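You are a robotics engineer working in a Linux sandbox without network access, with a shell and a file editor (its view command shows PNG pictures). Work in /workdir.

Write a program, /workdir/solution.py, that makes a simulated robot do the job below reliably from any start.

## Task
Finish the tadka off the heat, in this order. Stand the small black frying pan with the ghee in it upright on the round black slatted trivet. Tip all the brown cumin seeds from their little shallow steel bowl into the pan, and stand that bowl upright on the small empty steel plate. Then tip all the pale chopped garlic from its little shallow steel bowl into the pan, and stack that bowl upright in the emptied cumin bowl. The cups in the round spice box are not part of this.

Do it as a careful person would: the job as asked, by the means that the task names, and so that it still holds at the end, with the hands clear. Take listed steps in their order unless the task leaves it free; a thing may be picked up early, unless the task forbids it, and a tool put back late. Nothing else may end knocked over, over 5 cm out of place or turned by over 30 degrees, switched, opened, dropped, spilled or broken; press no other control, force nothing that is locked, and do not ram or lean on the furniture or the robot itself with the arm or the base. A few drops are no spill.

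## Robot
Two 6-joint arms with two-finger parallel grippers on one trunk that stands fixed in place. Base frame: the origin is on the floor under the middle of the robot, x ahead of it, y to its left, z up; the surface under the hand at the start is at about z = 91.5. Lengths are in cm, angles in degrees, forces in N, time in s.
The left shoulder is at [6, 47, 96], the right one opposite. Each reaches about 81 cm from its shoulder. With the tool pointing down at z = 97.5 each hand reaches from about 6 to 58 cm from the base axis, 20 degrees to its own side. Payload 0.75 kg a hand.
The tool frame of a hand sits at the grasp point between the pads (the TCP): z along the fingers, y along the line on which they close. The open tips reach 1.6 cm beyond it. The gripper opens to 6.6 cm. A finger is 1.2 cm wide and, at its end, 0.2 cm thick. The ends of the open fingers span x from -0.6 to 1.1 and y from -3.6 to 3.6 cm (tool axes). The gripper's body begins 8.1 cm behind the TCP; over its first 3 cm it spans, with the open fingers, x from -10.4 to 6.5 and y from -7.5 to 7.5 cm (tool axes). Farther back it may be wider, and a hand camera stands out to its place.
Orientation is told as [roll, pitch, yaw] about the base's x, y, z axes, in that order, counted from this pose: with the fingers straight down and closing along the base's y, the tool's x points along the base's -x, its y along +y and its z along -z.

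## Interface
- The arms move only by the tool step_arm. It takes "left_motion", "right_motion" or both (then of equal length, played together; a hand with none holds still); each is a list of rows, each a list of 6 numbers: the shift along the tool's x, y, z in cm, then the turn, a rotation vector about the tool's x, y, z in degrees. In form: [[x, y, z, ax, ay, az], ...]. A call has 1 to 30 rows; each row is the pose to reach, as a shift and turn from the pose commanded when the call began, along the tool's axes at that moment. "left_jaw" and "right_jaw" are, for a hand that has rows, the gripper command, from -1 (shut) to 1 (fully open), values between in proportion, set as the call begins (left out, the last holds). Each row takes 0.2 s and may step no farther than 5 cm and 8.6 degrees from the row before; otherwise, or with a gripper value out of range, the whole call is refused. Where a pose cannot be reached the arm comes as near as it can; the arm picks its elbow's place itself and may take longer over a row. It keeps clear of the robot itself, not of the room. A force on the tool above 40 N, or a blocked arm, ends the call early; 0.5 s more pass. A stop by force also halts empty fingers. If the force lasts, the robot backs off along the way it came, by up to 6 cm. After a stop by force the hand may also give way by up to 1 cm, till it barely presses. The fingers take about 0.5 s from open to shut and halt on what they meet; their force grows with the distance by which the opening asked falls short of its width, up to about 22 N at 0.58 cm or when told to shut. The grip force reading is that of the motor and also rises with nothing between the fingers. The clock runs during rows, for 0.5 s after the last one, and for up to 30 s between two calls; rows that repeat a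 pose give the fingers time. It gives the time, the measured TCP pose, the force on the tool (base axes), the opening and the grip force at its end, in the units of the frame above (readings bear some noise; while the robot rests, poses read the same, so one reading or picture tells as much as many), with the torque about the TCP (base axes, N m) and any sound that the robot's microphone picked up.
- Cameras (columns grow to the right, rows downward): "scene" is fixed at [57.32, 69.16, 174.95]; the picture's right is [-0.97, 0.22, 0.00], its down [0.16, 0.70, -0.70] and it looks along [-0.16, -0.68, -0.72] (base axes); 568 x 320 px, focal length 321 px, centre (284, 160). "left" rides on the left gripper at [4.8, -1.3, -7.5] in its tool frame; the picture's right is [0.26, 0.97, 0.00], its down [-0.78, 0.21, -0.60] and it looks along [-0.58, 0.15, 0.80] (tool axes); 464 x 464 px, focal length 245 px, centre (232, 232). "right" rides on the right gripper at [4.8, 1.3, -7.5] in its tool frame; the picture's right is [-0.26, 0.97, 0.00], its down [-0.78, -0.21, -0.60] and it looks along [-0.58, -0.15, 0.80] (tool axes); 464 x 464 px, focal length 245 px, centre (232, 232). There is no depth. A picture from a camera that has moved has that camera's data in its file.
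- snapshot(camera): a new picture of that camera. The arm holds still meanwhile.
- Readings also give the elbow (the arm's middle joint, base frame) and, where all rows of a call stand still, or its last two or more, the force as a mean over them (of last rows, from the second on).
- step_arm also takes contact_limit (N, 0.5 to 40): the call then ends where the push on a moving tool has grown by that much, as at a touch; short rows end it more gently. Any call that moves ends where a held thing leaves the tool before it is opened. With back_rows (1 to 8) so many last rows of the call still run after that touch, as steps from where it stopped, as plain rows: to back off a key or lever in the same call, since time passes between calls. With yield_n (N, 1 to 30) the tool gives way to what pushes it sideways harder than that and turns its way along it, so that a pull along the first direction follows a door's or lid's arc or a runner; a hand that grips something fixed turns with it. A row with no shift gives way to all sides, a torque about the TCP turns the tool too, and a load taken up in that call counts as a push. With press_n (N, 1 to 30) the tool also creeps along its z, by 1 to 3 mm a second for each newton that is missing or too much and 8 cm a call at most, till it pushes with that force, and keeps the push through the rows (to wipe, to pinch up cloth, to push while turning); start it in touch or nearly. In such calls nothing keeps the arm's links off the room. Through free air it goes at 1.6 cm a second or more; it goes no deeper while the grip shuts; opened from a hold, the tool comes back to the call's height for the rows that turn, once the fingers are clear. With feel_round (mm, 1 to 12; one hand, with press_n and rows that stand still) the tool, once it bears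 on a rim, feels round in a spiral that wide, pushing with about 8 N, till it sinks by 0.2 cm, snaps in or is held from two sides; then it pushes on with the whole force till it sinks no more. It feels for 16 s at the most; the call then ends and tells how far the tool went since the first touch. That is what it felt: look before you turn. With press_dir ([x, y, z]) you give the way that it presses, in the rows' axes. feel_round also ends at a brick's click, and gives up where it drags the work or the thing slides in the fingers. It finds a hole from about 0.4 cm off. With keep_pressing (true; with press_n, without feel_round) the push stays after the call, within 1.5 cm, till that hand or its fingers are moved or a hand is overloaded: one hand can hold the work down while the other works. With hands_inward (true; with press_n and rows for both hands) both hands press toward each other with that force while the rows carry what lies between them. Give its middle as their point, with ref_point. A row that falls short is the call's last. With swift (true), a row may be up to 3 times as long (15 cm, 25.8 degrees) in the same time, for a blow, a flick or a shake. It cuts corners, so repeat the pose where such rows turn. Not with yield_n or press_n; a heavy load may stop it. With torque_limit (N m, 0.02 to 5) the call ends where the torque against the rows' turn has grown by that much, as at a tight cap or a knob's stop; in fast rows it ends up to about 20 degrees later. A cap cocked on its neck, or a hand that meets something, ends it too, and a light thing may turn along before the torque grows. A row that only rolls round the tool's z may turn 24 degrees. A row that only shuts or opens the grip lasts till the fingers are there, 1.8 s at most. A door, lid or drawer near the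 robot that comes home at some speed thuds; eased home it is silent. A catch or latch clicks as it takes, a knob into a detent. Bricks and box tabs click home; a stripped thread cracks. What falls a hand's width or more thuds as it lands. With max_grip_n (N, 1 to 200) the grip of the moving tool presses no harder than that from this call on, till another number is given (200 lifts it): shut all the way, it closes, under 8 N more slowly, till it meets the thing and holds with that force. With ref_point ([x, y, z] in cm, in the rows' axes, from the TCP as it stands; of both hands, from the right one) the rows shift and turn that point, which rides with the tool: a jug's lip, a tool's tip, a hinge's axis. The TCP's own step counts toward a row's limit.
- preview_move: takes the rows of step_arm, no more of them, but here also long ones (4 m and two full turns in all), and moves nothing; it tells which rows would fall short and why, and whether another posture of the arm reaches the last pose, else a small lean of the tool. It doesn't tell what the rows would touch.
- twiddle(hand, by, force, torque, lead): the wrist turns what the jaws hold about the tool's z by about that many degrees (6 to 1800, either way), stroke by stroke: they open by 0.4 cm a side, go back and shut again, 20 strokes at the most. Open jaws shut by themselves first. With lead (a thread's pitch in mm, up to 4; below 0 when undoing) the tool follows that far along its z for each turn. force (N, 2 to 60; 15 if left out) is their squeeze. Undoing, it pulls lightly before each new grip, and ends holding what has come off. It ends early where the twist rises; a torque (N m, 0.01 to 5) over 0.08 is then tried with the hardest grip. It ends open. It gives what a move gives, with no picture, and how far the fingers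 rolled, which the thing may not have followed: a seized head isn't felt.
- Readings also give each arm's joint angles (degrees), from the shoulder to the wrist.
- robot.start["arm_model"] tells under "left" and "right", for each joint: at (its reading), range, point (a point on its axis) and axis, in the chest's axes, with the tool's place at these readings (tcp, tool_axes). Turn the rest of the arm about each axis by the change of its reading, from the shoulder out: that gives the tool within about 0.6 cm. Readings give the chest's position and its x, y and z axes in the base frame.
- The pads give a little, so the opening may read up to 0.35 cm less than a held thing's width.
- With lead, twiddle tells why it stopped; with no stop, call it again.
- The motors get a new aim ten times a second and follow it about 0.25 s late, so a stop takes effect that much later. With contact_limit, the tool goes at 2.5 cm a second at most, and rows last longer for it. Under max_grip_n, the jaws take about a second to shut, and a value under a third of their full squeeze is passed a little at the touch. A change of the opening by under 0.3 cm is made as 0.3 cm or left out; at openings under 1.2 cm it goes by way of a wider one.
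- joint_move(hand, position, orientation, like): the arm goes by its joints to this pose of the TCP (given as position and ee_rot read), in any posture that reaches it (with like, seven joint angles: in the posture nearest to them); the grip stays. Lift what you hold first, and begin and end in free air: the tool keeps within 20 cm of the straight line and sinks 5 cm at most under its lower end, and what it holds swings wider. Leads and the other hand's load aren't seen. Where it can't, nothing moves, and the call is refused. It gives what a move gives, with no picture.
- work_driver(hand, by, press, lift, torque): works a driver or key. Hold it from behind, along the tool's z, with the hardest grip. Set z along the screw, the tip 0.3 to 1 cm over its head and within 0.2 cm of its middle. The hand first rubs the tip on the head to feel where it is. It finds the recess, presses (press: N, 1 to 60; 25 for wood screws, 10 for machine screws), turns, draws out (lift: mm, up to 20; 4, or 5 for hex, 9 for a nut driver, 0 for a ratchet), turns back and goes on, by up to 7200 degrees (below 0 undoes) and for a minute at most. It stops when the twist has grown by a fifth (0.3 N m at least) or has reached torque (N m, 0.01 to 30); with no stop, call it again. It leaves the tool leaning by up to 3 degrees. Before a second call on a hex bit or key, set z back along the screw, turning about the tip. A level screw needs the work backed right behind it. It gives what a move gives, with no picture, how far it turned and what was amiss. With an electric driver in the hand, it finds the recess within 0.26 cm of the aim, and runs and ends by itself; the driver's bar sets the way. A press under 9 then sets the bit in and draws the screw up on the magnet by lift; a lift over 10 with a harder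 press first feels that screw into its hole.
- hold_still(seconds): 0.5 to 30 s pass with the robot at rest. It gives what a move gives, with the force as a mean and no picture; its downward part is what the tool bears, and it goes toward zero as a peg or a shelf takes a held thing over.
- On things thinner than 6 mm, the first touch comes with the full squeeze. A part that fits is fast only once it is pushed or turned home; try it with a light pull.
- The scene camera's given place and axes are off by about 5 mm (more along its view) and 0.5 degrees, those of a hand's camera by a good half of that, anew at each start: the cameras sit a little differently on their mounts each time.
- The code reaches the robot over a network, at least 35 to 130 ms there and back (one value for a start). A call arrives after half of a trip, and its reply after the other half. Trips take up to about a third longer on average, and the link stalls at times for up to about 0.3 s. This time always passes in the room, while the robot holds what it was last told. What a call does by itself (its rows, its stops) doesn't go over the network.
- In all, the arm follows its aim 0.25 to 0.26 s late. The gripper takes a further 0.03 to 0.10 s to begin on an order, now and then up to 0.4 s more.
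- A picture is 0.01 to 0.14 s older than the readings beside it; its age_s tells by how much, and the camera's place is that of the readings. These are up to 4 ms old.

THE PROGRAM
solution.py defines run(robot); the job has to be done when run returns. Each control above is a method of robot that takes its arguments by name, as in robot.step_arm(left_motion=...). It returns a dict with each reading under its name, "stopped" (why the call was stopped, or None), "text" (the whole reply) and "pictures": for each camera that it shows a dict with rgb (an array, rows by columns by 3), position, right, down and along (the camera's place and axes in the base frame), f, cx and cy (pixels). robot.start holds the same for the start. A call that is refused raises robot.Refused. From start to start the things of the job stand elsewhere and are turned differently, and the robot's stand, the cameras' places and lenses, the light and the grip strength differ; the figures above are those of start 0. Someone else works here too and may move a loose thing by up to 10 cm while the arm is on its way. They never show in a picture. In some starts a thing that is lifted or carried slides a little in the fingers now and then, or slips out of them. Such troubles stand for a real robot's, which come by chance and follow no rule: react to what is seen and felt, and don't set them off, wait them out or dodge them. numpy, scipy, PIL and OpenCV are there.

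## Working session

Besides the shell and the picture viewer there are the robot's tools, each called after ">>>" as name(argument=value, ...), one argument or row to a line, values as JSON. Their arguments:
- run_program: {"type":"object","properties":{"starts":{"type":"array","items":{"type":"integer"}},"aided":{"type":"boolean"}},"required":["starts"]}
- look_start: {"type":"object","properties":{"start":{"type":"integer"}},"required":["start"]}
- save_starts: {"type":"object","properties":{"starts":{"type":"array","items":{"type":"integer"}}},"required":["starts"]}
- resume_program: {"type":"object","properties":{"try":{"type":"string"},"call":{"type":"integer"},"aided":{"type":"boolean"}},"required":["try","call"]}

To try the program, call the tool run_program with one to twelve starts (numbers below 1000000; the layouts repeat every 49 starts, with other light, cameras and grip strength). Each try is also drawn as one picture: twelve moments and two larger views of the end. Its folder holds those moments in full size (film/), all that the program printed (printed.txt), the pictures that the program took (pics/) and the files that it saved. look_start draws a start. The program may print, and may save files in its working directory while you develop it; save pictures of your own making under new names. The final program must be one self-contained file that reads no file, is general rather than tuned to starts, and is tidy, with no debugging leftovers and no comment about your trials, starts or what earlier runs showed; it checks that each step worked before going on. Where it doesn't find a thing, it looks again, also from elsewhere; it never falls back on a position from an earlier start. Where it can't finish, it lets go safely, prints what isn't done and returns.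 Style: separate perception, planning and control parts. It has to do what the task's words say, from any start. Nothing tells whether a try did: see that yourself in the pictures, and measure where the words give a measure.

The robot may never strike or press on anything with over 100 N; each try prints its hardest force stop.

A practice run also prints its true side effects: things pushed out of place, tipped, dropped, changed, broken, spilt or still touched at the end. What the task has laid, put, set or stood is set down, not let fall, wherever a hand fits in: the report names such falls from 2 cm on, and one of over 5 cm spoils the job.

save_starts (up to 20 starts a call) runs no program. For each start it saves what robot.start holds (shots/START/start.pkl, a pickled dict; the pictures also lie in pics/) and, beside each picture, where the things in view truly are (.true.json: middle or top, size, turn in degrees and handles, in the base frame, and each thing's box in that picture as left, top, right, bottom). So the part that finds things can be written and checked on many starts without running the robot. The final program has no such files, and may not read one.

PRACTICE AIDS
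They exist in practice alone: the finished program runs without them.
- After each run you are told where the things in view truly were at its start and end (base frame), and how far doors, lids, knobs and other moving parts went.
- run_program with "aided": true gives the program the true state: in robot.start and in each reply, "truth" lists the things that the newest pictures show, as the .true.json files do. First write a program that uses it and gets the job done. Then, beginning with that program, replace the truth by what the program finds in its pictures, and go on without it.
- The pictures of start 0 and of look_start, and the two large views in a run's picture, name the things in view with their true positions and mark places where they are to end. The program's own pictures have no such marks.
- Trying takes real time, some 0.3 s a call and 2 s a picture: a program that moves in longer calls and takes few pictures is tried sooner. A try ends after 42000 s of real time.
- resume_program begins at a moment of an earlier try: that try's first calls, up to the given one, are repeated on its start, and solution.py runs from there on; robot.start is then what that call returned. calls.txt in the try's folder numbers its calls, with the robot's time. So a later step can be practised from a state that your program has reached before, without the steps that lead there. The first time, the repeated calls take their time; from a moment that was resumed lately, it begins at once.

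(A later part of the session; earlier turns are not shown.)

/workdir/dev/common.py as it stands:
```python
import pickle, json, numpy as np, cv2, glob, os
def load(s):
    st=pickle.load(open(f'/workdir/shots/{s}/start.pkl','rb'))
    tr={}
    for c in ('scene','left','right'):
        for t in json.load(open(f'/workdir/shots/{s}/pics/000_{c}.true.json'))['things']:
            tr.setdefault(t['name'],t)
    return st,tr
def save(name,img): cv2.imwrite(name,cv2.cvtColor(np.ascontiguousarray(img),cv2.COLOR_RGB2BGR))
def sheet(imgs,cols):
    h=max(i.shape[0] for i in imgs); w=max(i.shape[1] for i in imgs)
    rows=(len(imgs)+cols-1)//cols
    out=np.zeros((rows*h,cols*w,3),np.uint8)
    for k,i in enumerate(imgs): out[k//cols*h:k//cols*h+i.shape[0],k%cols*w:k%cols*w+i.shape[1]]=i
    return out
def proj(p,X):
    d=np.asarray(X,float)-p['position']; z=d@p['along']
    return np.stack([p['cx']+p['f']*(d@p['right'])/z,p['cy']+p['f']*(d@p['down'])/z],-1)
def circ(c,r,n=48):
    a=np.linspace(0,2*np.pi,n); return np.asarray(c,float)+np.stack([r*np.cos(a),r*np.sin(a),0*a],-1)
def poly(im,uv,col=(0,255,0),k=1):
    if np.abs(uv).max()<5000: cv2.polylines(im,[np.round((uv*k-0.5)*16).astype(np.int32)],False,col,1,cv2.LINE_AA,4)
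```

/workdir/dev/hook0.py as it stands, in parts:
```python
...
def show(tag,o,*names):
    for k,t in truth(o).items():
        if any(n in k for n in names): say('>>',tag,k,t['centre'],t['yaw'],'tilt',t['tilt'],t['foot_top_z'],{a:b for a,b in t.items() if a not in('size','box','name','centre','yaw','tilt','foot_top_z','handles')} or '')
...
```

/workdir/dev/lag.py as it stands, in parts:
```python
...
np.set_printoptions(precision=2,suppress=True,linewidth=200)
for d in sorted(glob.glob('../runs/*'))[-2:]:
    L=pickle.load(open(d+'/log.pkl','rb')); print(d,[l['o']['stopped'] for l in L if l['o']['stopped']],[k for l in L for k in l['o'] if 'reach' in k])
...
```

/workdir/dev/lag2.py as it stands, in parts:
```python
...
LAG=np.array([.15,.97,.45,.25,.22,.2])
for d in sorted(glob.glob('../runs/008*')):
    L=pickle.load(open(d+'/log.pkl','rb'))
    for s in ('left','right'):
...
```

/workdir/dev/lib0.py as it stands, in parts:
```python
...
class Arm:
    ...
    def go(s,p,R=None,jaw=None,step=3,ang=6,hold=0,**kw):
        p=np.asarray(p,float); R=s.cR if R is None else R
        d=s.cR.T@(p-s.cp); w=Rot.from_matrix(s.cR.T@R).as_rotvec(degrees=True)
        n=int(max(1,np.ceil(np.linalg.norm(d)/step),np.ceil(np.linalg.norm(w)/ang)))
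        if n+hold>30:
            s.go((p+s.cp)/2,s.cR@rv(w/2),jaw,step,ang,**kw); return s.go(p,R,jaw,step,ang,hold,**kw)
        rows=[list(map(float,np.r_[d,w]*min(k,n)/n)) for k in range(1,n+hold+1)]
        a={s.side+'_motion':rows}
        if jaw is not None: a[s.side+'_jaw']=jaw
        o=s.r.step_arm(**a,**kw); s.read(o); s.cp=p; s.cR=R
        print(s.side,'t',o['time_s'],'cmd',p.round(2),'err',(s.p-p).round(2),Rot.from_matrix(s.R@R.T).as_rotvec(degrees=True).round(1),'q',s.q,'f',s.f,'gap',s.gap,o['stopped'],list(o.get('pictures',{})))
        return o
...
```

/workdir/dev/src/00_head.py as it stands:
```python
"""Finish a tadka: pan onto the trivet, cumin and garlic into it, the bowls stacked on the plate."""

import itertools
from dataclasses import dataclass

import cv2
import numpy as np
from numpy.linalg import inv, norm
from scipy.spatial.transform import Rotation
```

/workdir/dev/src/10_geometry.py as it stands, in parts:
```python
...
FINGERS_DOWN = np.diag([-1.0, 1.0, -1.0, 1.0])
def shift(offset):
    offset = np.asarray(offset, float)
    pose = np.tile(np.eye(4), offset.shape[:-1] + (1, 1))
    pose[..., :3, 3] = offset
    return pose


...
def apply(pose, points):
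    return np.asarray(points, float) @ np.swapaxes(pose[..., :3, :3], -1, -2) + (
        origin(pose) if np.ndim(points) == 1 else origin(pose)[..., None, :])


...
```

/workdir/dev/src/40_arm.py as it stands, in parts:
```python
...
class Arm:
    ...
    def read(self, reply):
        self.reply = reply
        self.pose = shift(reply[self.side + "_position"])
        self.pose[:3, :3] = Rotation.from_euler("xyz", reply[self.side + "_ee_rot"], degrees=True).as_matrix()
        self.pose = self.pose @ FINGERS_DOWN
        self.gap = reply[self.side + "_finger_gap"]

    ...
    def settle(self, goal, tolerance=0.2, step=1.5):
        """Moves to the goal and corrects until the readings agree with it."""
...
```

```bash
cd /workdir; d=$(ls -d runs/* | tail -1); cut -c1-230 $d/dev.txt; cd dev; cat > show.py <<'E'
from common import *
import sys
d=sorted(glob.glob('../runs/*'))[-1] if sys.argv[1]=='-' else glob.glob('../runs/'+sys.argv[1]+'*')[0]
L=pickle.load(open(d+'/log.pkl','rb')); idx=eval(sys.argv[2]); k=float(sys.argv[4]) if len(sys.argv)>4 else 0.7
ims=[]
for i in idx:
    if i>=len(L): break
    im=cv2.resize(list(L[i]['pictures'].values())[0]['rgb'],None,fx=k,fy=k,interpolation=cv2.INTER_AREA)[:,:int(464*k)].copy(); cv2.putText(im,f"{i} {L[i].get('tag','')}",(3,15),0,.5,(255,0,0),1); ims.append(im)
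print(len(L)); save('a.png',sheet(ims,int(sys.argv[3])))
E
python3 show.py - 'range(30)' 6 0.6
```

```text
  l 6.0 [ 64.   28.3 102. ] err [ 0.12  0.12 -1.05] [ 0.4  1.1 -0. ] sl 3.7 f [-22.6, 4.3, -4.5] gap 6.59 
  l 7.2 [65.5 26.2 98.9] err [ 0.04 -0.16  0.09] [-0.   0.3  0. ] sl 3.6 f [-23.6, 5.6, -3.1] gap 6.59 
  l 10.9 [66.9 24.  95.9] err [-0.1   0.1  -0.19] [ 0.2 -0.4  0. ] sl 2.7 f [-25.1, 5.7, -2.6] gap 5.0 
  l 11.7 [66.9 24.  95.9] err [-0.04  0.04 -0.01] [0.  0.  0.1] sl 2.7 f [-27.7, 6.9, -2.9] gap 5.0 
  l 15.1 [64.9 23.9 95.9] err [ 0.05 -0.06 -0.68] [0.1 1.  0. ] sl 1.1 f [31.5, -7.1, 0.3] gap 5.0 
>> swung small frying pan [66.5, 19.3, 95.7] 103.0 tilt 0 [93.1, 98.2] 
  l 16.4 [65.8 22.3 95.2] err [-0.4  -0.01  0.35] [ 0.  -0.1  0.2] sl -1.1 f [-16.2, 4.0, -0.7] gap 5.0 
  l 17.2 [65.8 22.3 95.2] err [-0.17  0.12 -0.22] [-0.1 -0.3 -0.1] sl -1.1 f [8.2, -2.0, 2.8] gap 5.0 
  l 18.0 [65.8 22.3 95.2] err [-0.23  0.15 -0.02] [-0.1 -0.3 -0.2] sl -1.1 f [-12.6, 3.6, -1.8] gap 5.0 
  l 18.8 [65.8 22.3 95.2] err [-0.24  0.14 -0.05] [-0.  -0.   0.2] sl -1.1 f [-2.3, 1.4, 2.1] gap 5.0 
>> shut small frying pan [66.1, 19.0, 95.7] 104.0 tilt 0 [93.1, 98.3] 
  l 22.6 [65.8 22.3 98.4] err [-1.15  0.18 -1.02] [0.5 0.7 0.1] sl -1.9 f [4.6, -0.5, -6.5] gap 1.7 
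>> up small frying pan [65.4, 19.0, 97.6] 104.0 tilt 10 [92.9, 102.3] 
  l 28.7 [48.4 11.5 98.6] err [-1.38  0.9   0.39] [-0.3 -1.4 -0.1] sl -2.5 f [-7.3, 3.4, 0.9] gap 1.7 
>> over small frying pan [45.0, 10.2, 98.0] 35.0 tilt 11 [92.7, 103.3] 
  l 30.6 [48.4 11.5 96.9] err [-1.05  0.41 -0.28] [-0.9 -0.3 -0.5] sl -2.0 f [-8.5, 4.2, 0.9] gap 1.7 
  l 31.8 [48.4 11.5 96.9] err [-1.2   0.67 -1.08] [0.8 1.3 0.2] sl -2.0 f [0.0, 0.1, -0.2] gap 1.7 
  l 33.2 [48.4 11.5 96.9] err [-0.94  0.5  -0.18] [-0.4 -0.5  0.3] sl -2.0 f [8.4, -4.2, -6.5] gap 1.68 
  l 34.4 [48.4 11.5 96.9] err [-1.17  0.59 -0.91] [0.1 0.8 0.1] sl -2.0 f [18.2, -9.7, 2.6] gap 1.7 
>> low small frying pan [45.1, 10.0, 96.0] 34.0 tilt 3 [93.2, 98.9] 
  l 36.0 [48.4 11.5 93.9] err [-0.93  0.54  2.09] [-0.2  0.1  0.2] sl -1.3 f [17.5, -8.4, 6.0] gap 1.7 ["stopped in row 5 (left hand): the force on the tool changed by as much as was asked; the commanded pose now lies on the row's
>> touch small frying pan [45.3, 9.9, 96.0] 34.0 tilt 2 [93.2, 98.8] 
>> open small frying pan [45.4, 9.9, 95.8] 34.0 tilt 0 [93.3, 98.3] 
  l 39.3 [ 50.6  14.2 102.4] err [-2.99  1.37 -1.24] [-0.2  0.3 -0. ] sl -4.3 f [10.6, -5.2, -4.9] gap 4.49 
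  l 44.8 [ 30.   47.  115.8] err [-0.28  0.02  1.06] [ 0.  -0.9 -0.2] sl -0.7 f [11.4, -2.1, 10.9] gap 4.49 
  r 54.3 [ 44.4 -36.4 101.6] err [-0.13  0.04 -0.65] [-0.4  1.1  0. ] sl 3.7 f [0.4, -0.6, 6.2] gap 6.59 
  r 57.2 [ 44.4 -36.4  96.6] err [ 0.03 -0.22  0.14] [-0.2 -0.1 -0. ] sl 4.5 f [0.8, 1.5, 6.4] gap 2.6 
  r 58.0 [ 44.4 -36.4  96.6] err [ 0.01 -0.07 -0.03] [ 0.  -0.2 -0.1] sl 4.5 f [1.4, 0.1, 7.5] gap 2.6 
  r 59.8 [ 44.4 -36.4  93.6] err [-0.18  0.14  0.02] [-0.   0.1 -0.2] sl 3.0 f [1.4, -0.7, 6.7] gap 2.6 
  r 60.6 [ 44.4 -36.4  93.6] err [ 0.03 -0.04 -0.18] [0.  0.2 0.1] sl 3.0 f [-10.0, -0.5, 1.8] gap 2.6 
>> shut cumin bowl [46.7, -38.0, 92.7] -77.0 tilt 3 [91.4, 94.0] 
  r 65.2 [ 44.4 -36.4 100.6] err [-0.06  0.01  0.35] [ 0.1 -0.5  0.1] sl 3.3 f [2.0, 0.1, -8.6] gap 0.36 
>> up cumin bowl [46.7, -37.9, 99.9] -73.0 tilt 8 [98.4, 101.5] 
  r 72.6 [ 33.7   8.  100.9] err [-0.19  0.11 -1.29] [-1.1  0.2 -0. ] sl 1.0 f [-9.0, -18.3, -5.4] gap 0.36 
  r 74.6 [ 34.4   7.7 103.9] err [0.28 0.15 0.08] [-0.  -0.4  0. ] sl 2.5 f [-14.1, -17.8, -5.9] gap 0.38 
>> 30 cumin bowl [36.4, 9.0, 101.4] -35.0 tilt 31 [98.8, 103.9] 
  r 76.3 [ 35.3   7.3 105.2] err [0.11 0.01 0.1 ] [ 0.1 -0.1 -0.1] sl 3.3 f [-3.0, -3.1, 0.7] gap 0.38 
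>> 45 cumin bowl [36.4, 8.7, 102.1] -38.0 tilt 45 [99.0, 105.1] 
  r 77.6 [ 36.    7.  105.9] err [-0.01 -0.03 -0.17] [-0.1  0.2 -0.1] sl 2.9 f [-16.8, -15.2, -4.7] gap 0.38 
>> 55 cumin bowl [36.4, 8.6, 102.2] -42.0 tilt 55 [98.8, 105.6] 
  r 78.7 [ 36.8   6.7 106.4] err [ 0.07 -0.08 -0.01] [-0.3 -0.3 -0.2] sl 2.7 f [-19.3, -16.9, -4.5] gap 0.38 
>> 65 cumin bowl [36.8, 8.4, 102.8] -49.0 tilt 65 [99.1, 106.4] 
  r 79.9 [ 37.7   6.3 107.1] err [-0.07  0.1   0.08] [0.1 0.  0.1] sl 2.4 f [-16.3, -13.4, -1.8] gap 0.38 
>> 75 cumin bowl [36.9, 8.5, 103.6] -63.0 tilt 75 [99.8, 107.3] 
  r 81.0 [ 38.7   5.9 108. ] err [ 0.03  0.03 -0.06] [0.2 0.  0.1] sl 2.2 f [-20.6, -15.1, -1.9] gap 0.38 
>> 85 cumin bowl [37.4, 8.3, 104.3] -96.0 tilt 85 [100.6, 108.0] 
  r 82.2 [ 39.7   5.5 108.6] err [-0.06  0.    0.  ] [-0.2  0.4  0.2] sl 2.1 f [-11.7, -7.8, 0.7] gap 0.36 
>> 95 cumin bowl [37.7, 8.0, 105.2] -142.0 tilt 95 [101.4, 109.0] 
  r 83.4 [ 40.6   5.1 109.1] err [ 0.06  0.05 -0.07] [ 0.  -0.3 -0.1] sl 1.5 f [2.1, 3.7, 4.2] gap 0.36 
>> 105 cumin bowl [38.3, 7.9, 105.9] -168.0 tilt 105 [102.0, 109.8] 
  r 84.6 [ 41.5   4.7 109.4] err [-0.04  0.01  0.05] [-0.2 -0.  -0. ] sl 1.0 f [2.5, 3.3, 4.5] gap 0.36 
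>> 115 cumin bowl [38.7, 7.7, 106.7] -178.0 tilt 115 [102.7, 110.6] 
  r 86.1 [ 42.4   4.3 109.5] err [-0.01  0.04 -0.02] [0.  0.3 0.2] sl 0.5 f [0.7, 1.1, 4.6] gap 0.36 
>> 125 cumin bowl [39.1, 7.5, 107.1] 177.0 tilt 125 [103.3, 110.9] 
  r 91.9 [ 33.7   8.  100.9] err [-0.08 -0.3  -0.38] [-0.1  0.9 -0.2] sl 0.8 f [10.9, 21.5, 2.2] gap 0.36 
  r 94.4 [ 27.6  -2.3 103.5] err [0.07 0.13 0.76] [ 0.5 -0.6  0. ] sl 1.8 f [8.6, 14.1, 4.3] gap 0.36 
31
```

View /workdir/dev/a.png

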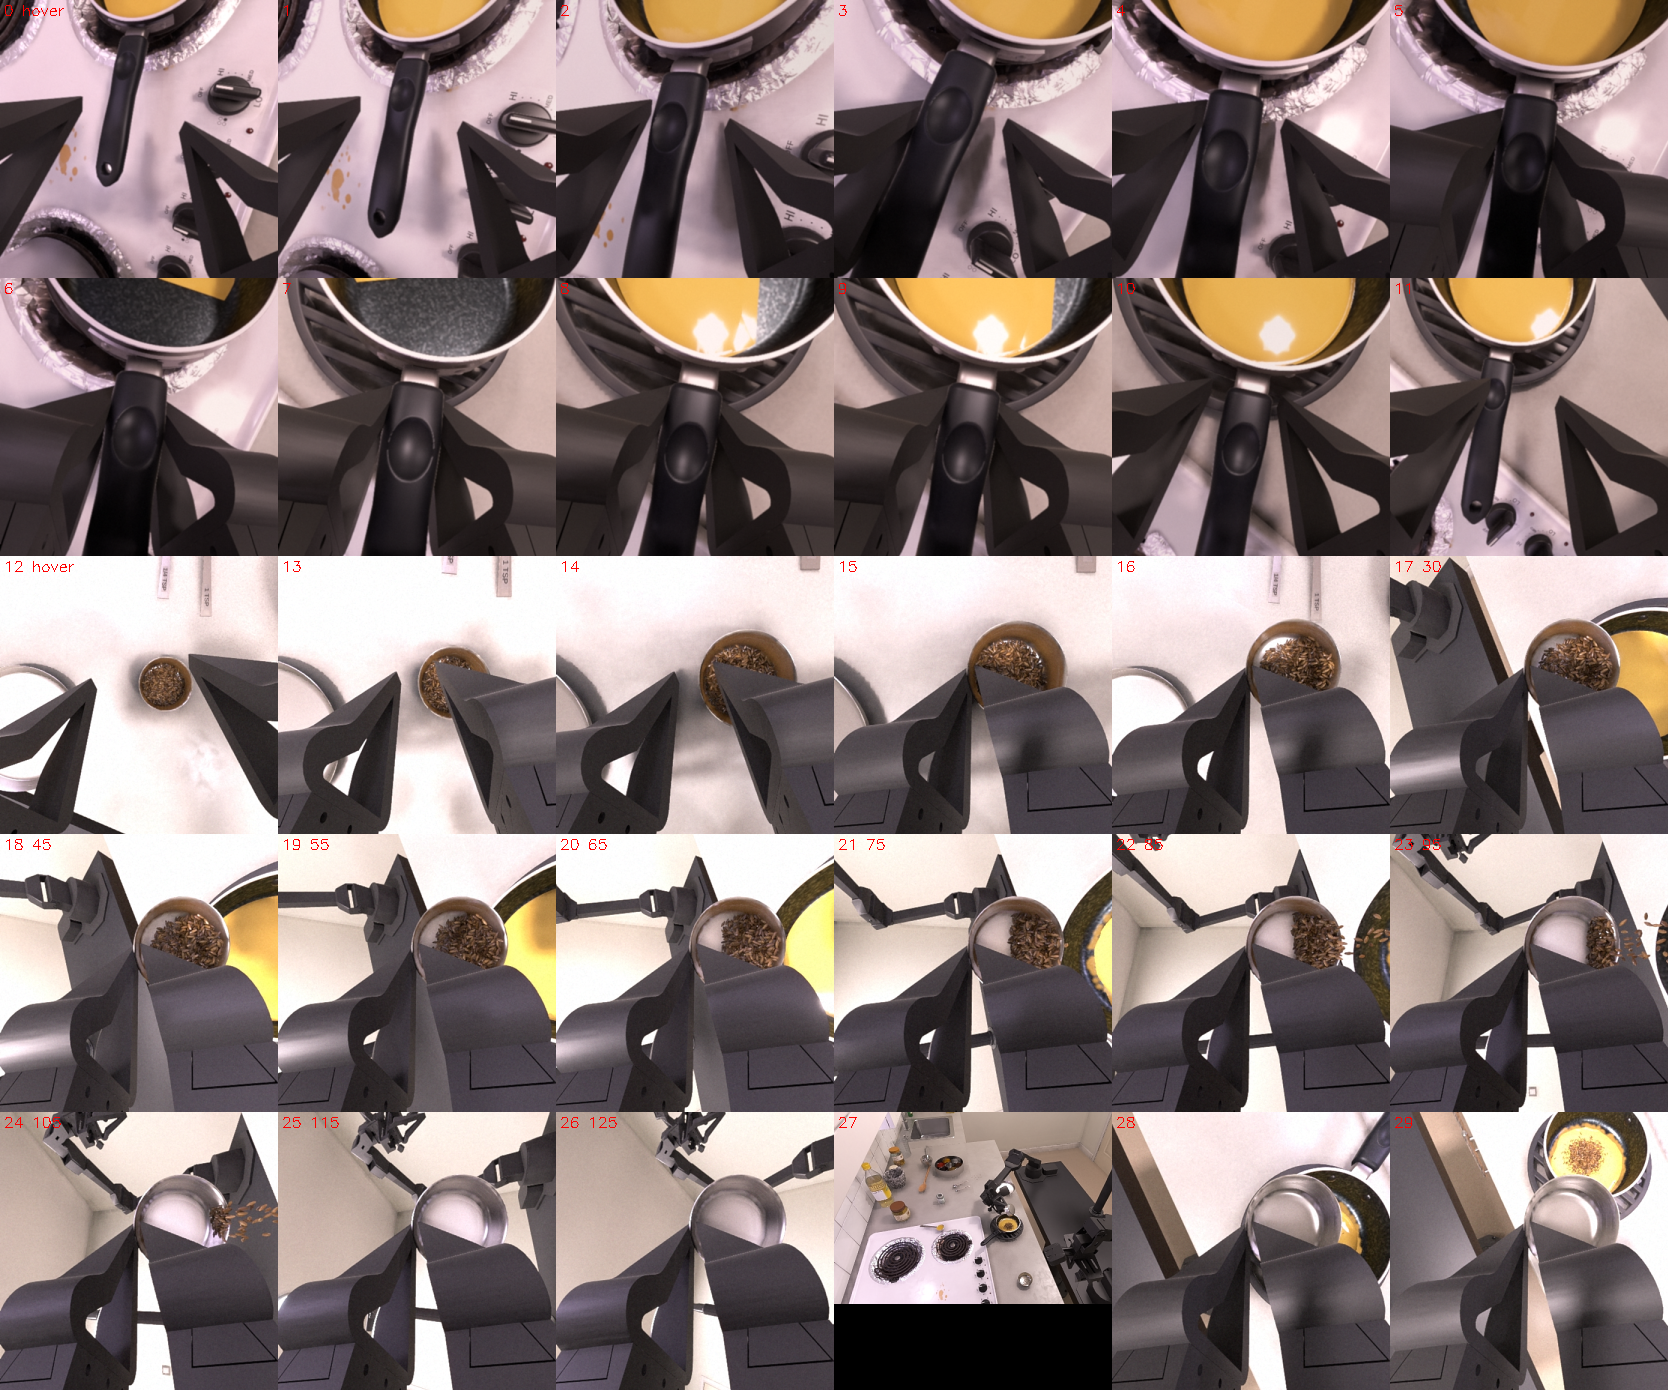

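```bash
cd /workdir
cd dev; cat > src/20_vision.py <<'E'
# ----------------------------------------------------------------------------
# Perception: pictures and outline fitting
# ----------------------------------------------------------------------------

class View:
    """A picture with its camera, and the edge measures that outlines are matched with."""

    def __init__(self, picture, mount_error=(0.0, 0.0, 0.0)):
        self.rgb = np.asarray(picture["rgb"], np.float32)
        self.axes = np.array([picture["right"], picture["down"], picture["along"]], float)
        self.position = picture["position"] + np.asarray(mount_error) @ self.axes
        self.focal, self.centre = picture["f"], np.array([picture["cx"], picture["cy"]]) - 0.5
        self.hidden = np.zeros(self.rgb.shape[:2], np.uint8)
        self.tensors = {}

    def project(self, points):
        local = (points - self.position) @ self.axes.T
        return self.centre + self.focal * local[..., :2] / np.maximum(local[..., 2:], 0.5)

    def sample(self, image, pixels):
        flat = pixels.reshape(-1, 2).astype(np.float32)
        grid = np.pad(flat, ((0, -len(flat) % 1024), (0, 0))).reshape(-1, 1024, 2)
        values = cv2.remap(image, grid, None, cv2.INTER_LINEAR, borderMode=cv2.BORDER_REPLICATE)
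        return values.reshape((-1,) + image.shape[2:])[:len(flat)].reshape(pixels.shape[:-1] + image.shape[2:])

    def shows(self, pixels):
        inside = ((pixels >= 1) & (pixels <= np.array(self.rgb.shape[1::-1]) - 2)).all(-1)
        return inside & (self.sample(self.hidden, pixels) == 0)


def grid(centre, half_widths, counts):
    axes = [np.linspace(-w, w, n) if n > 1 else [0.0] for w, n in zip(half_widths, counts)]
    return centre + np.stack(np.meshgrid(*axes, indexing="ij"), -1).reshape(-1, len(axes))


def climb(score, start, steps, rounds=4):
    """Grid search round `start`, on ever finer grids."""
    best, steps = np.asarray(start, float), np.asarray(steps, float)
    counts = np.where(steps > 0, 5 if np.count_nonzero(steps) < 5 else 3, 1)
    for _ in range(rounds):
        candidates = grid(best, steps * (counts // 2), counts)
        scores = score(candidates)
        best, steps = candidates[scores.argmax()], steps * (0.5 if counts.max() == 5 else 0.7)
    return best, scores.max()
E
cat > fing.py <<'E'
exec(open('src/00_head.py').read()+open('src/10_geometry.py').read()+open('src/20_vision.py').read())
from common import load,save,sheet,poly
np.set_printoptions(precision=2,suppress=True,linewidth=200)
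def pose(st,s):
    T=shift(st[s+'_position']); T[:3,:3]=Rotation.from_euler('xyz',st[s+'_ee_rot'],degrees=True).as_matrix(); return T@FINGERS_DOWN
ims=[];acc={}
for s in range(40):
    st=load(s)[0]
    for c in('left','right'):
        p=st['pictures'][c]
        if s<12: 
            im=cv2.resize((255*(p['rgb']/255)**.6).astype(np.uint8)[120:280,90:380],None,fx=1,fy=1); 
            v=View(p); T=pose(st,c)
            for sg in(1,-1):
                for P in ([[2.1,3.3,-2.4],[.65,3.3,1.6],[-.15,3.3,1.6],[-1.6,3.3,-2.4]],[[2.1,5.1,-2.4],[.65,3.5,1.6],[-.15,3.5,1.6],[-1.6,5.1,-2.4]]):
                    poly(im,v.project(apply(T,np.array(P)*[1,sg,1]))+.5-[90,120])
            ims.append(im)
    print(round(p['f']),end=' ')
save('a.png',sheet(ims,6))
E
python3 fing.py
```

```text
245 245 245 245 245 245 245 245 245 245 245 245 245 245 245 245 245 245 245 245 245 245 245 245 245 245 245 245 245 245 245 245 245 245 245 245 245 245 245 245 
```

View /workdir/dev/a.png

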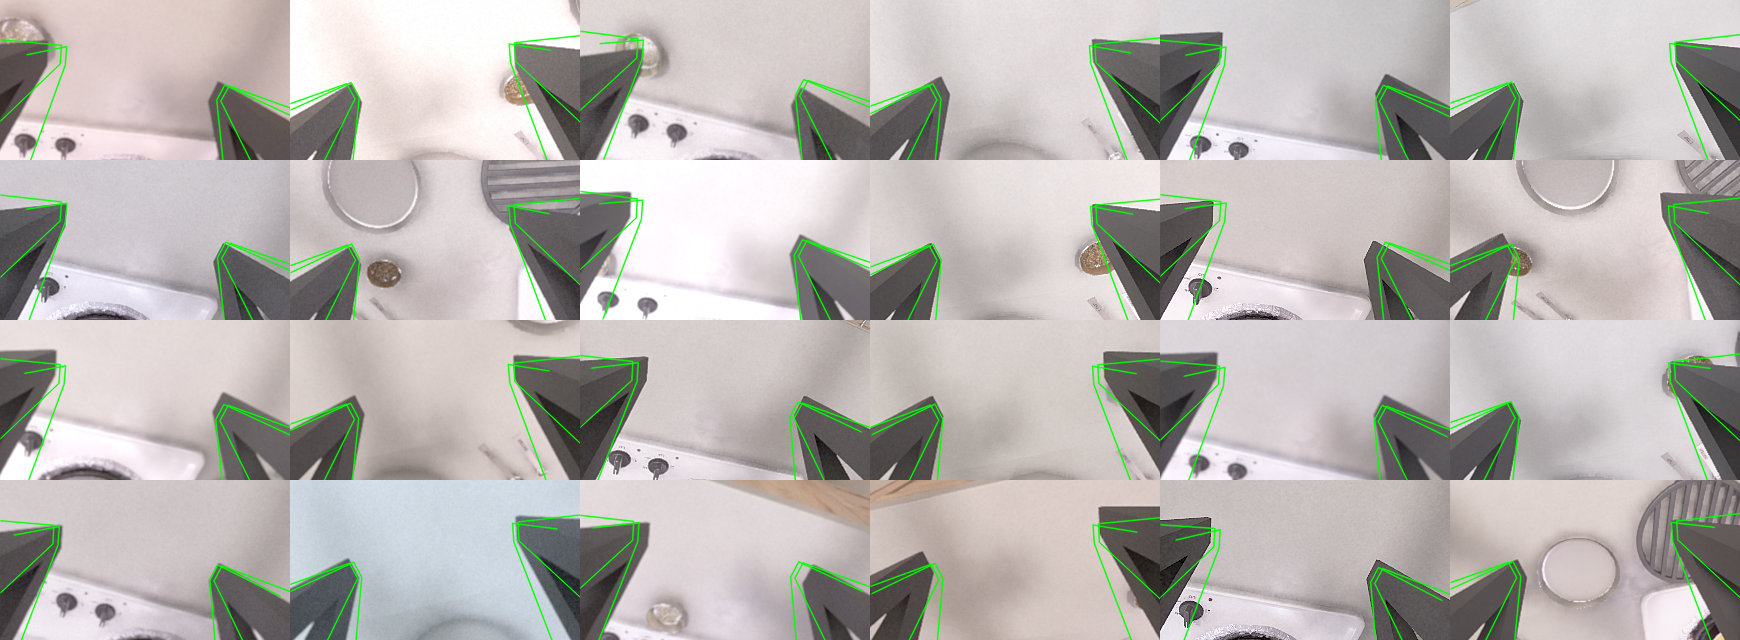

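```bash
cd /workdir; ls -la . dev dev/src; ls runs | tail -30
```

```text
.:
total 48
drwxr-xr-x  7 agent agent  4096 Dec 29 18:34 .
drwxr-xr-x 22 root  root   4096 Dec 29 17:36 ..
drwxr-xr-x  3 agent agent  4096 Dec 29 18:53 dev
drwxr-xr-x  2 agent agent  4096 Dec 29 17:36 pics
drwxr-xr-x 11 agent agent  4096 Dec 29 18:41 runs
drwxr-xr-x 42 agent agent  4096 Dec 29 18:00 shots
-rw-r--r--  1 agent agent 13836 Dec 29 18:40 solution.py
drwxr-xr-x  3 agent agent  4096 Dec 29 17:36 start0

dev:
total 12632
drwxr-xr-x 3 agent agent    4096 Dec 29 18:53 .
drwxr-xr-x 7 agent agent    4096 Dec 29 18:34 ..
-rw-r--r-- 1 agent agent 1578860 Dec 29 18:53 a.png
-rw-r--r-- 1 agent agent    1133 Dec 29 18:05 common.py
-rw-r--r-- 1 agent agent     967 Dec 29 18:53 fing.py
-rw-r--r-- 1 agent agent    1551 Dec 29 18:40 hook0.py
-rw-r--r-- 1 agent agent    1562 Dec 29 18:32 kin.py
-rw-r--r-- 1 agent agent     949 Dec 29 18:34 lag.py
-rw-r--r-- 1 agent agent     680 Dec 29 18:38 lag2.py
-rw-r--r-- 1 agent agent    1729 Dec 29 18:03 lib0.py
-rw-r--r-- 1 agent agent    3133 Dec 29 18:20 lib1.py
-rw-r--r-- 1 agent agent    1988 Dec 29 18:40 reach.py
-rw-r--r-- 1 agent agent 2755950 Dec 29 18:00 sheet0.png
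-rw-r--r-- 1 agent agent 2948911 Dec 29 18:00 sheet1.png
-rw-r--r-- 1 agent agent 2886876 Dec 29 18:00 sheet2.png
-rw-r--r-- 1 agent agent 2700837 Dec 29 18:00 sheet3.png
-rw-r--r-- 1 agent agent     561 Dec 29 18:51 show.py
drwxr-xr-x 2 agent agent    4096 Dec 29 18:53 src
-rw-r--r-- 1 agent agent    2284 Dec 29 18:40 t1.py

dev/src:
total 28
drwxr-xr-x 2 agent agent 4096 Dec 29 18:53 .
drwxr-xr-x 3 agent agent 4096 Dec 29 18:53 ..
-rw-r--r-- 1 agent agent  265 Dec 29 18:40 00_head.py
-rw-r--r-- 1 agent agent 6019 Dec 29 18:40 10_geometry.py
-rw-r--r-- 1 agent agent 2253 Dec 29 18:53 20_vision.py
-rw-r--r-- 1 agent agent 3717 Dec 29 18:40 40_arm.py
003_start0
004_start2
005_start0
006_start1
007_start10
007_start19
008_start10
008_start19
009_start0
```

```bash
cd /workdir/dev; cat src/00_head.py src/10_geometry.py src/20_vision.py src/40_arm.py
```

```text
"""Finish a tadka: pan onto the trivet, cumin and garlic into it, the bowls stacked on the plate."""

import itertools
from dataclasses import dataclass

import cv2
import numpy as np
from numpy.linalg import inv, norm
from scipy.spatial.transform import Rotation

# ----------------------------------------------------------------------------
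# Geometry (cm and degrees; poses are 4 x 4 matrices, singly or in stacks)
# ----------------------------------------------------------------------------

X, Y, Z = np.eye(3)
FINGERS_DOWN = np.diag([-1.0, 1.0, -1.0, 1.0])


def shift(offset):
    offset = np.asarray(offset, float)
    pose = np.tile(np.eye(4), offset.shape[:-1] + (1, 1))
    pose[..., :3, 3] = offset
    return pose


def turn(axis, angle=1.0):
    vector = np.asarray(angle, float)[..., None] * axis
    pose = shift(np.zeros_like(vector))
    matrices = Rotation.from_rotvec(vector.reshape(-1, 3), degrees=True).as_matrix()
    pose[..., :3, :3] = matrices.reshape(vector.shape + (3,))
    return pose


def rise(height):
    return shift(np.asarray(height, float)[..., None] * Z)


def stand(point, yaw):
    return shift(point) @ turn(Z, yaw)


def origin(pose):
    return pose[..., :3, 3]


def apply(pose, points):
    return np.asarray(points, float) @ np.swapaxes(pose[..., :3, :3], -1, -2) + (
        origin(pose) if np.ndim(points) == 1 else origin(pose)[..., None, :])


def rotation_vector(pose):
    return Rotation.from_matrix(pose[..., :3, :3]).as_rotvec(degrees=True)


def heading(vector):
    vector = np.asarray(vector)
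    return np.degrees(np.arctan2(vector[..., 1], vector[..., 0]))


def direction(angle):
    angle = np.radians(angle)
    return np.stack([np.cos(angle), np.sin(angle), np.zeros_like(angle)], -1)


def wrap(angle):
    return (angle + 180.0) % 360.0 - 180.0


def apart(a, b):
    """Horizontal distance between points."""
    return np.linalg.norm(np.asarray(a)[..., :2] - np.asarray(b)[..., :2], axis=-1)


def at_height(point, height):
    return np.array([point[0], point[1], height])


def line(start, end, step=2.0, swing=5.0):
    """Poses after `start` up to `end`, in steps of at most `step` and `swing`."""
    offset, spin = origin(end) - origin(start), rotation_vector(end @ inv(start))
    count = int(max(np.linalg.norm(offset) / step, np.linalg.norm(spin) / swing)) + 1
    share = np.arange(1, count + 1) / count
    poses = turn(spin, share) @ start
    poses[:, :3, 3] = origin(start) + share[:, None] * offset
    return poses


def through(poses, step=2.0, swing=5.0):
    """Straight lines from the first pose through all the others."""
    return np.concatenate([line(a, b, step, swing) for a, b in zip(poses[:-1], poses[1:])])


class Kinematics:
    """One arm: waist, shoulder, elbow and a spherical wrist, from the robot's own model.

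    Its angles are the waist's heading, the upper arm's elevation, the elbow's bend,
    and the wrist's roll, pitch and roll.
    """

    STRAIGHT = turn(Y, 90.0)

    def __init__(self, model, chest):
        points = np.array(model["point"]) + chest
        self.shoulder, elbow, wrist = points[1], points[3], points[5]
        self.upper, self.fore = norm(elbow - self.shoulder), norm(wrist - elbow)
        self.hand = norm(np.array(model["tcp"]) + chest - wrist)
        tool = shift(np.array(model["tcp"]) + chest)
        tool[:3, :3] = Rotation.from_matrix(np.array(model["tool_axes"]).T).as_matrix()
        self.home = tool
        forearm = (wrist - elbow) / self.fore
        side = np.cross(Z, direction(heading(wrist - self.shoulder)))
        axes = np.delete(model["axis"], 2, 0)
        self.sign = np.sign((axes * [Z, -side, side, forearm, side, tool[:3, 2]]).sum(1))
        self.zero = self.inverse(tool) - self.sign * np.delete(model["at"], 2)
        ends = np.delete(model["range"], 2, 0) * self.sign[:, None] + self.zero[:, None]
        self.low, self.high = ends.min(1), ends.max(1)

    def readings(self, angles):
        return np.insert((angles - self.zero) * self.sign, 2, 0.0)

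    def angles(self, readings):
        return np.delete(readings, 2) * self.sign + self.zero

    def frames(self, angles):
        """The elbow's, the wrist's and the tool's poses."""
        waist, lift, bend, roll, pitch, spin = np.moveaxis(angles, -1, 0)
        elbow = stand(self.shoulder, waist) @ turn(Y, -lift) @ shift(self.upper * X)
        wrist = elbow @ turn(Y, bend) @ shift(self.fore * X)
        tool = wrist @ turn(X, roll) @ turn(Y, pitch) @ turn(X, spin) @ shift(self.hand * X)
        return elbow, wrist, tool @ self.STRAIGHT

    def forward(self, angles):
        return self.frames(angles)[2]

    def stretch(self, poses):
        """The vector from the shoulder to the wrist."""
        return origin(poses) - self.hand * poses[..., :3, 2] - self.shoulder

    def inverse(self, poses):
        """Angles with the elbow up and the wrist pitched forward."""
        span = self.stretch(poses)
        length = norm(span, axis=-1)
        slope = np.degrees(np.arcsin(span[..., 2] / length))

        def corner(a, b):
            cosine = (a * a + length * length - b * b) / (2 * a * length)
            return np.degrees(np.arccos(np.clip(cosine, -1, 1)))

        above, below = corner(self.upper, self.fore), corner(self.fore, self.upper)
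        forearm = turn(Z, heading(span)) @ turn(Y, below - slope)
        m = np.swapaxes(forearm, -1, -2)[..., :3, :3] @ (poses @ self.STRAIGHT.T)[..., :3, :3]
        wrist = [np.arctan2(m[..., 1, 0], -m[..., 2, 0]), np.arccos(np.clip(m[..., 0, 0], -1, 1)),
                 np.arctan2(m[..., 0, 1], m[..., 0, 2])]
        return np.stack([heading(span), slope + above, above + below, *np.degrees(wrist)], -1)

    def slack(self, paths):
        """How far each path stays from the arm's limits: about cm, below 0 if it fails."""
        angles = self.inverse(paths)
        limits = np.minimum(angles - self.low, self.high - angles).min(-1) / 4 - 1
        reach = self.upper + self.fore - 0.8 - norm(self.stretch(paths), axis=-1)
        bent = (angles[..., 4] - 10) / 4
        slack = np.minimum(np.minimum(limits, reach), bent).min(-1)
        jump = np.abs(np.diff(angles, axis=-2)).max((-1, -2), initial=0)
        return np.where(jump > 120, np.minimum(slack, -5.0), slack)
# ----------------------------------------------------------------------------
# Perception: pictures and outline fitting
# ----------------------------------------------------------------------------

class View:
    """A picture with its camera, and the edge measures that outlines are matched with."""

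    def __init__(self, picture, mount_error=(0.0, 0.0, 0.0)):
        self.rgb = np.asarray(picture["rgb"], np.float32)
        self.axes = np.array([picture["right"], picture["down"], picture["along"]], float)
        self.position = picture["position"] + np.asarray(mount_error) @ self.axes
        self.focal, self.centre = picture["f"], np.array([picture["cx"], picture["cy"]]) - 0.5
        self.hidden = np.zeros(self.rgb.shape[:2], np.uint8)
        self.tensors = {}

    def project(self, points):
        local = (points - self.position) @ self.axes.T
        return self.centre + self.focal * local[..., :2] / np.maximum(local[..., 2:], 0.5)

    def sample(self, image, pixels):
        flat = pixels.reshape(-1, 2).astype(np.float32)
        grid = np.pad(flat, ((0, -len(flat) % 1024), (0, 0))).reshape(-1, 1024, 2)
        values = cv2.remap(image, grid, None, cv2.INTER_LINEAR, borderMode=cv2.BORDER_REPLICATE)
        return values.reshape((-1,) + image.shape[2:])[:len(flat)].reshape(pixels.shape[:-1] + image.shape[2:])

    def shows(self, pixels):
        inside = ((pixels >= 1) & (pixels <= np.array(self.rgb.shape[1::-1]) - 2)).all(-1)
        return inside & (self.sample(self.hidden, pixels) == 0)


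def grid(centre, half_widths, counts):
    axes = [np.linspace(-w, w, n) if n > 1 else [0.0] for w, n in zip(half_widths, counts)]
    return centre + np.stack(np.meshgrid(*axes, indexing="ij"), -1).reshape(-1, len(axes))


def climb(score, start, steps, rounds=4):
    """Grid search round `start`, on ever finer grids."""
    best, steps = np.asarray(start, float), np.asarray(steps, float)
    counts = np.where(steps > 0, 5 if np.count_nonzero(steps) < 5 else 3, 1)
    for _ in range(rounds):
        candidates = grid(best, steps * (counts // 2), counts)
        scores = score(candidates)
        best, steps = candidates[scores.argmax()], steps * (0.5 if counts.max() == 5 else 0.7)
    return best, scores.max()
# ----------------------------------------------------------------------------
# Control: one arm
# ----------------------------------------------------------------------------

JOINT_LAG = np.array([0.15, 0.97, 0.45, 0.25, 0.22, 0.2])  # what friction holds each joint back
FULL_GAP = 6.6


class Arm:
    """Follows tool paths, leading the joints by their friction and allowing for their sag."""

    def __init__(self, robot, side):
        self.robot, self.side = robot, side
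        self.kin = Kinematics(robot.start["arm_model"][side], np.array(robot.start["chest position"]))
        self.read(robot.start)
        self.aim = self.pose.copy()
        self.lead = np.zeros(6)

    def read(self, reply):
        self.reply = reply
        self.pose = shift(reply[self.side + "_position"])
        self.pose[:3, :3] = Rotation.from_euler("xyz", reply[self.side + "_ee_rot"], degrees=True).as_matrix()
        self.pose = self.pose @ FINGERS_DOWN
        self.gap = reply[self.side + "_finger_gap"]

    def commands(self, path):
        """The poses to command so that the tool follows the path, and the joints' lead at each."""
        before = self.kin.inverse(self.pose)
        waist = before[0]
        led = self.kin.forward(before + self.lead)
        sag, twist = origin(self.aim) - origin(led), rotation_vector(self.aim @ inv(led))
        lead, poses, leads = self.lead, [self.aim], []
        for angles in self.kin.inverse(path):
            lead = np.clip(lead + 8 * JOINT_LAG * (angles - before), -JOINT_LAG, JOINT_LAG)
            before = angles
            led = self.kin.forward(angles + lead)
            swung = turn(Z, angles[0] - waist)
            pose = turn(apply(swung, twist)) @ led
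            pose[:3, 3] = origin(led) + apply(swung, sag)
            span = self.kin.stretch(pose)
            excess = norm(span) - (self.kin.upper + self.kin.fore - 0.1)
            pose[:3, 3] -= max(excess, 0.0) * span / norm(span)
            steps = line(poses[-1], pose, 4.8, 8.3)
            poses.extend(steps)
            leads.extend([lead] * len(steps))
        return np.array(poses[1:]), leads

    def send(self, poses, **options):
        local = inv(self.aim) @ poses
        rows = np.hstack([origin(local), rotation_vector(local)]).round(4).tolist()
        self.read(self.robot.step_arm(**{self.side + "_motion": rows}, **options))
        stopped = self.reply["stopped"]
        if not stopped:
            self.aim = poses[-1]
        elif "row's line" in stopped:
            self.aim = poses[np.argmin(norm(origin(poses) - origin(self.pose), axis=1))]
        else:
            self.aim, self.lead = self.pose.copy(), np.zeros(6)
        return not stopped

    def follow(self, path, **options):
        """Returns whether the path was run to its end."""
        poses, leads = self.commands(path)
        for part in np.array_split(np.arange(len(poses)), (len(poses) + 29) // 30):
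            self.lead = leads[part[-1]]
            if not self.send(poses[part], **options):
                return False
        return True

    def move(self, goal, step=1.5, **options):
        return self.follow(line(self.pose, goal, step), **options)

    def settle(self, goal, tolerance=0.2, step=1.5):
        """Moves to the goal and corrects until the readings agree with it."""
        for _ in range(4):
            if not self.move(goal, step):
                return False
            if norm(origin(goal) - origin(self.pose)) < tolerance:
                break
        return True

    def jaws(self, gap, **options):
        command = float(np.clip(2 * gap / FULL_GAP - 1, -1, 1))
        return self.send(np.array([self.aim] * 4), **{self.side + "_jaw": command}, **options)
```

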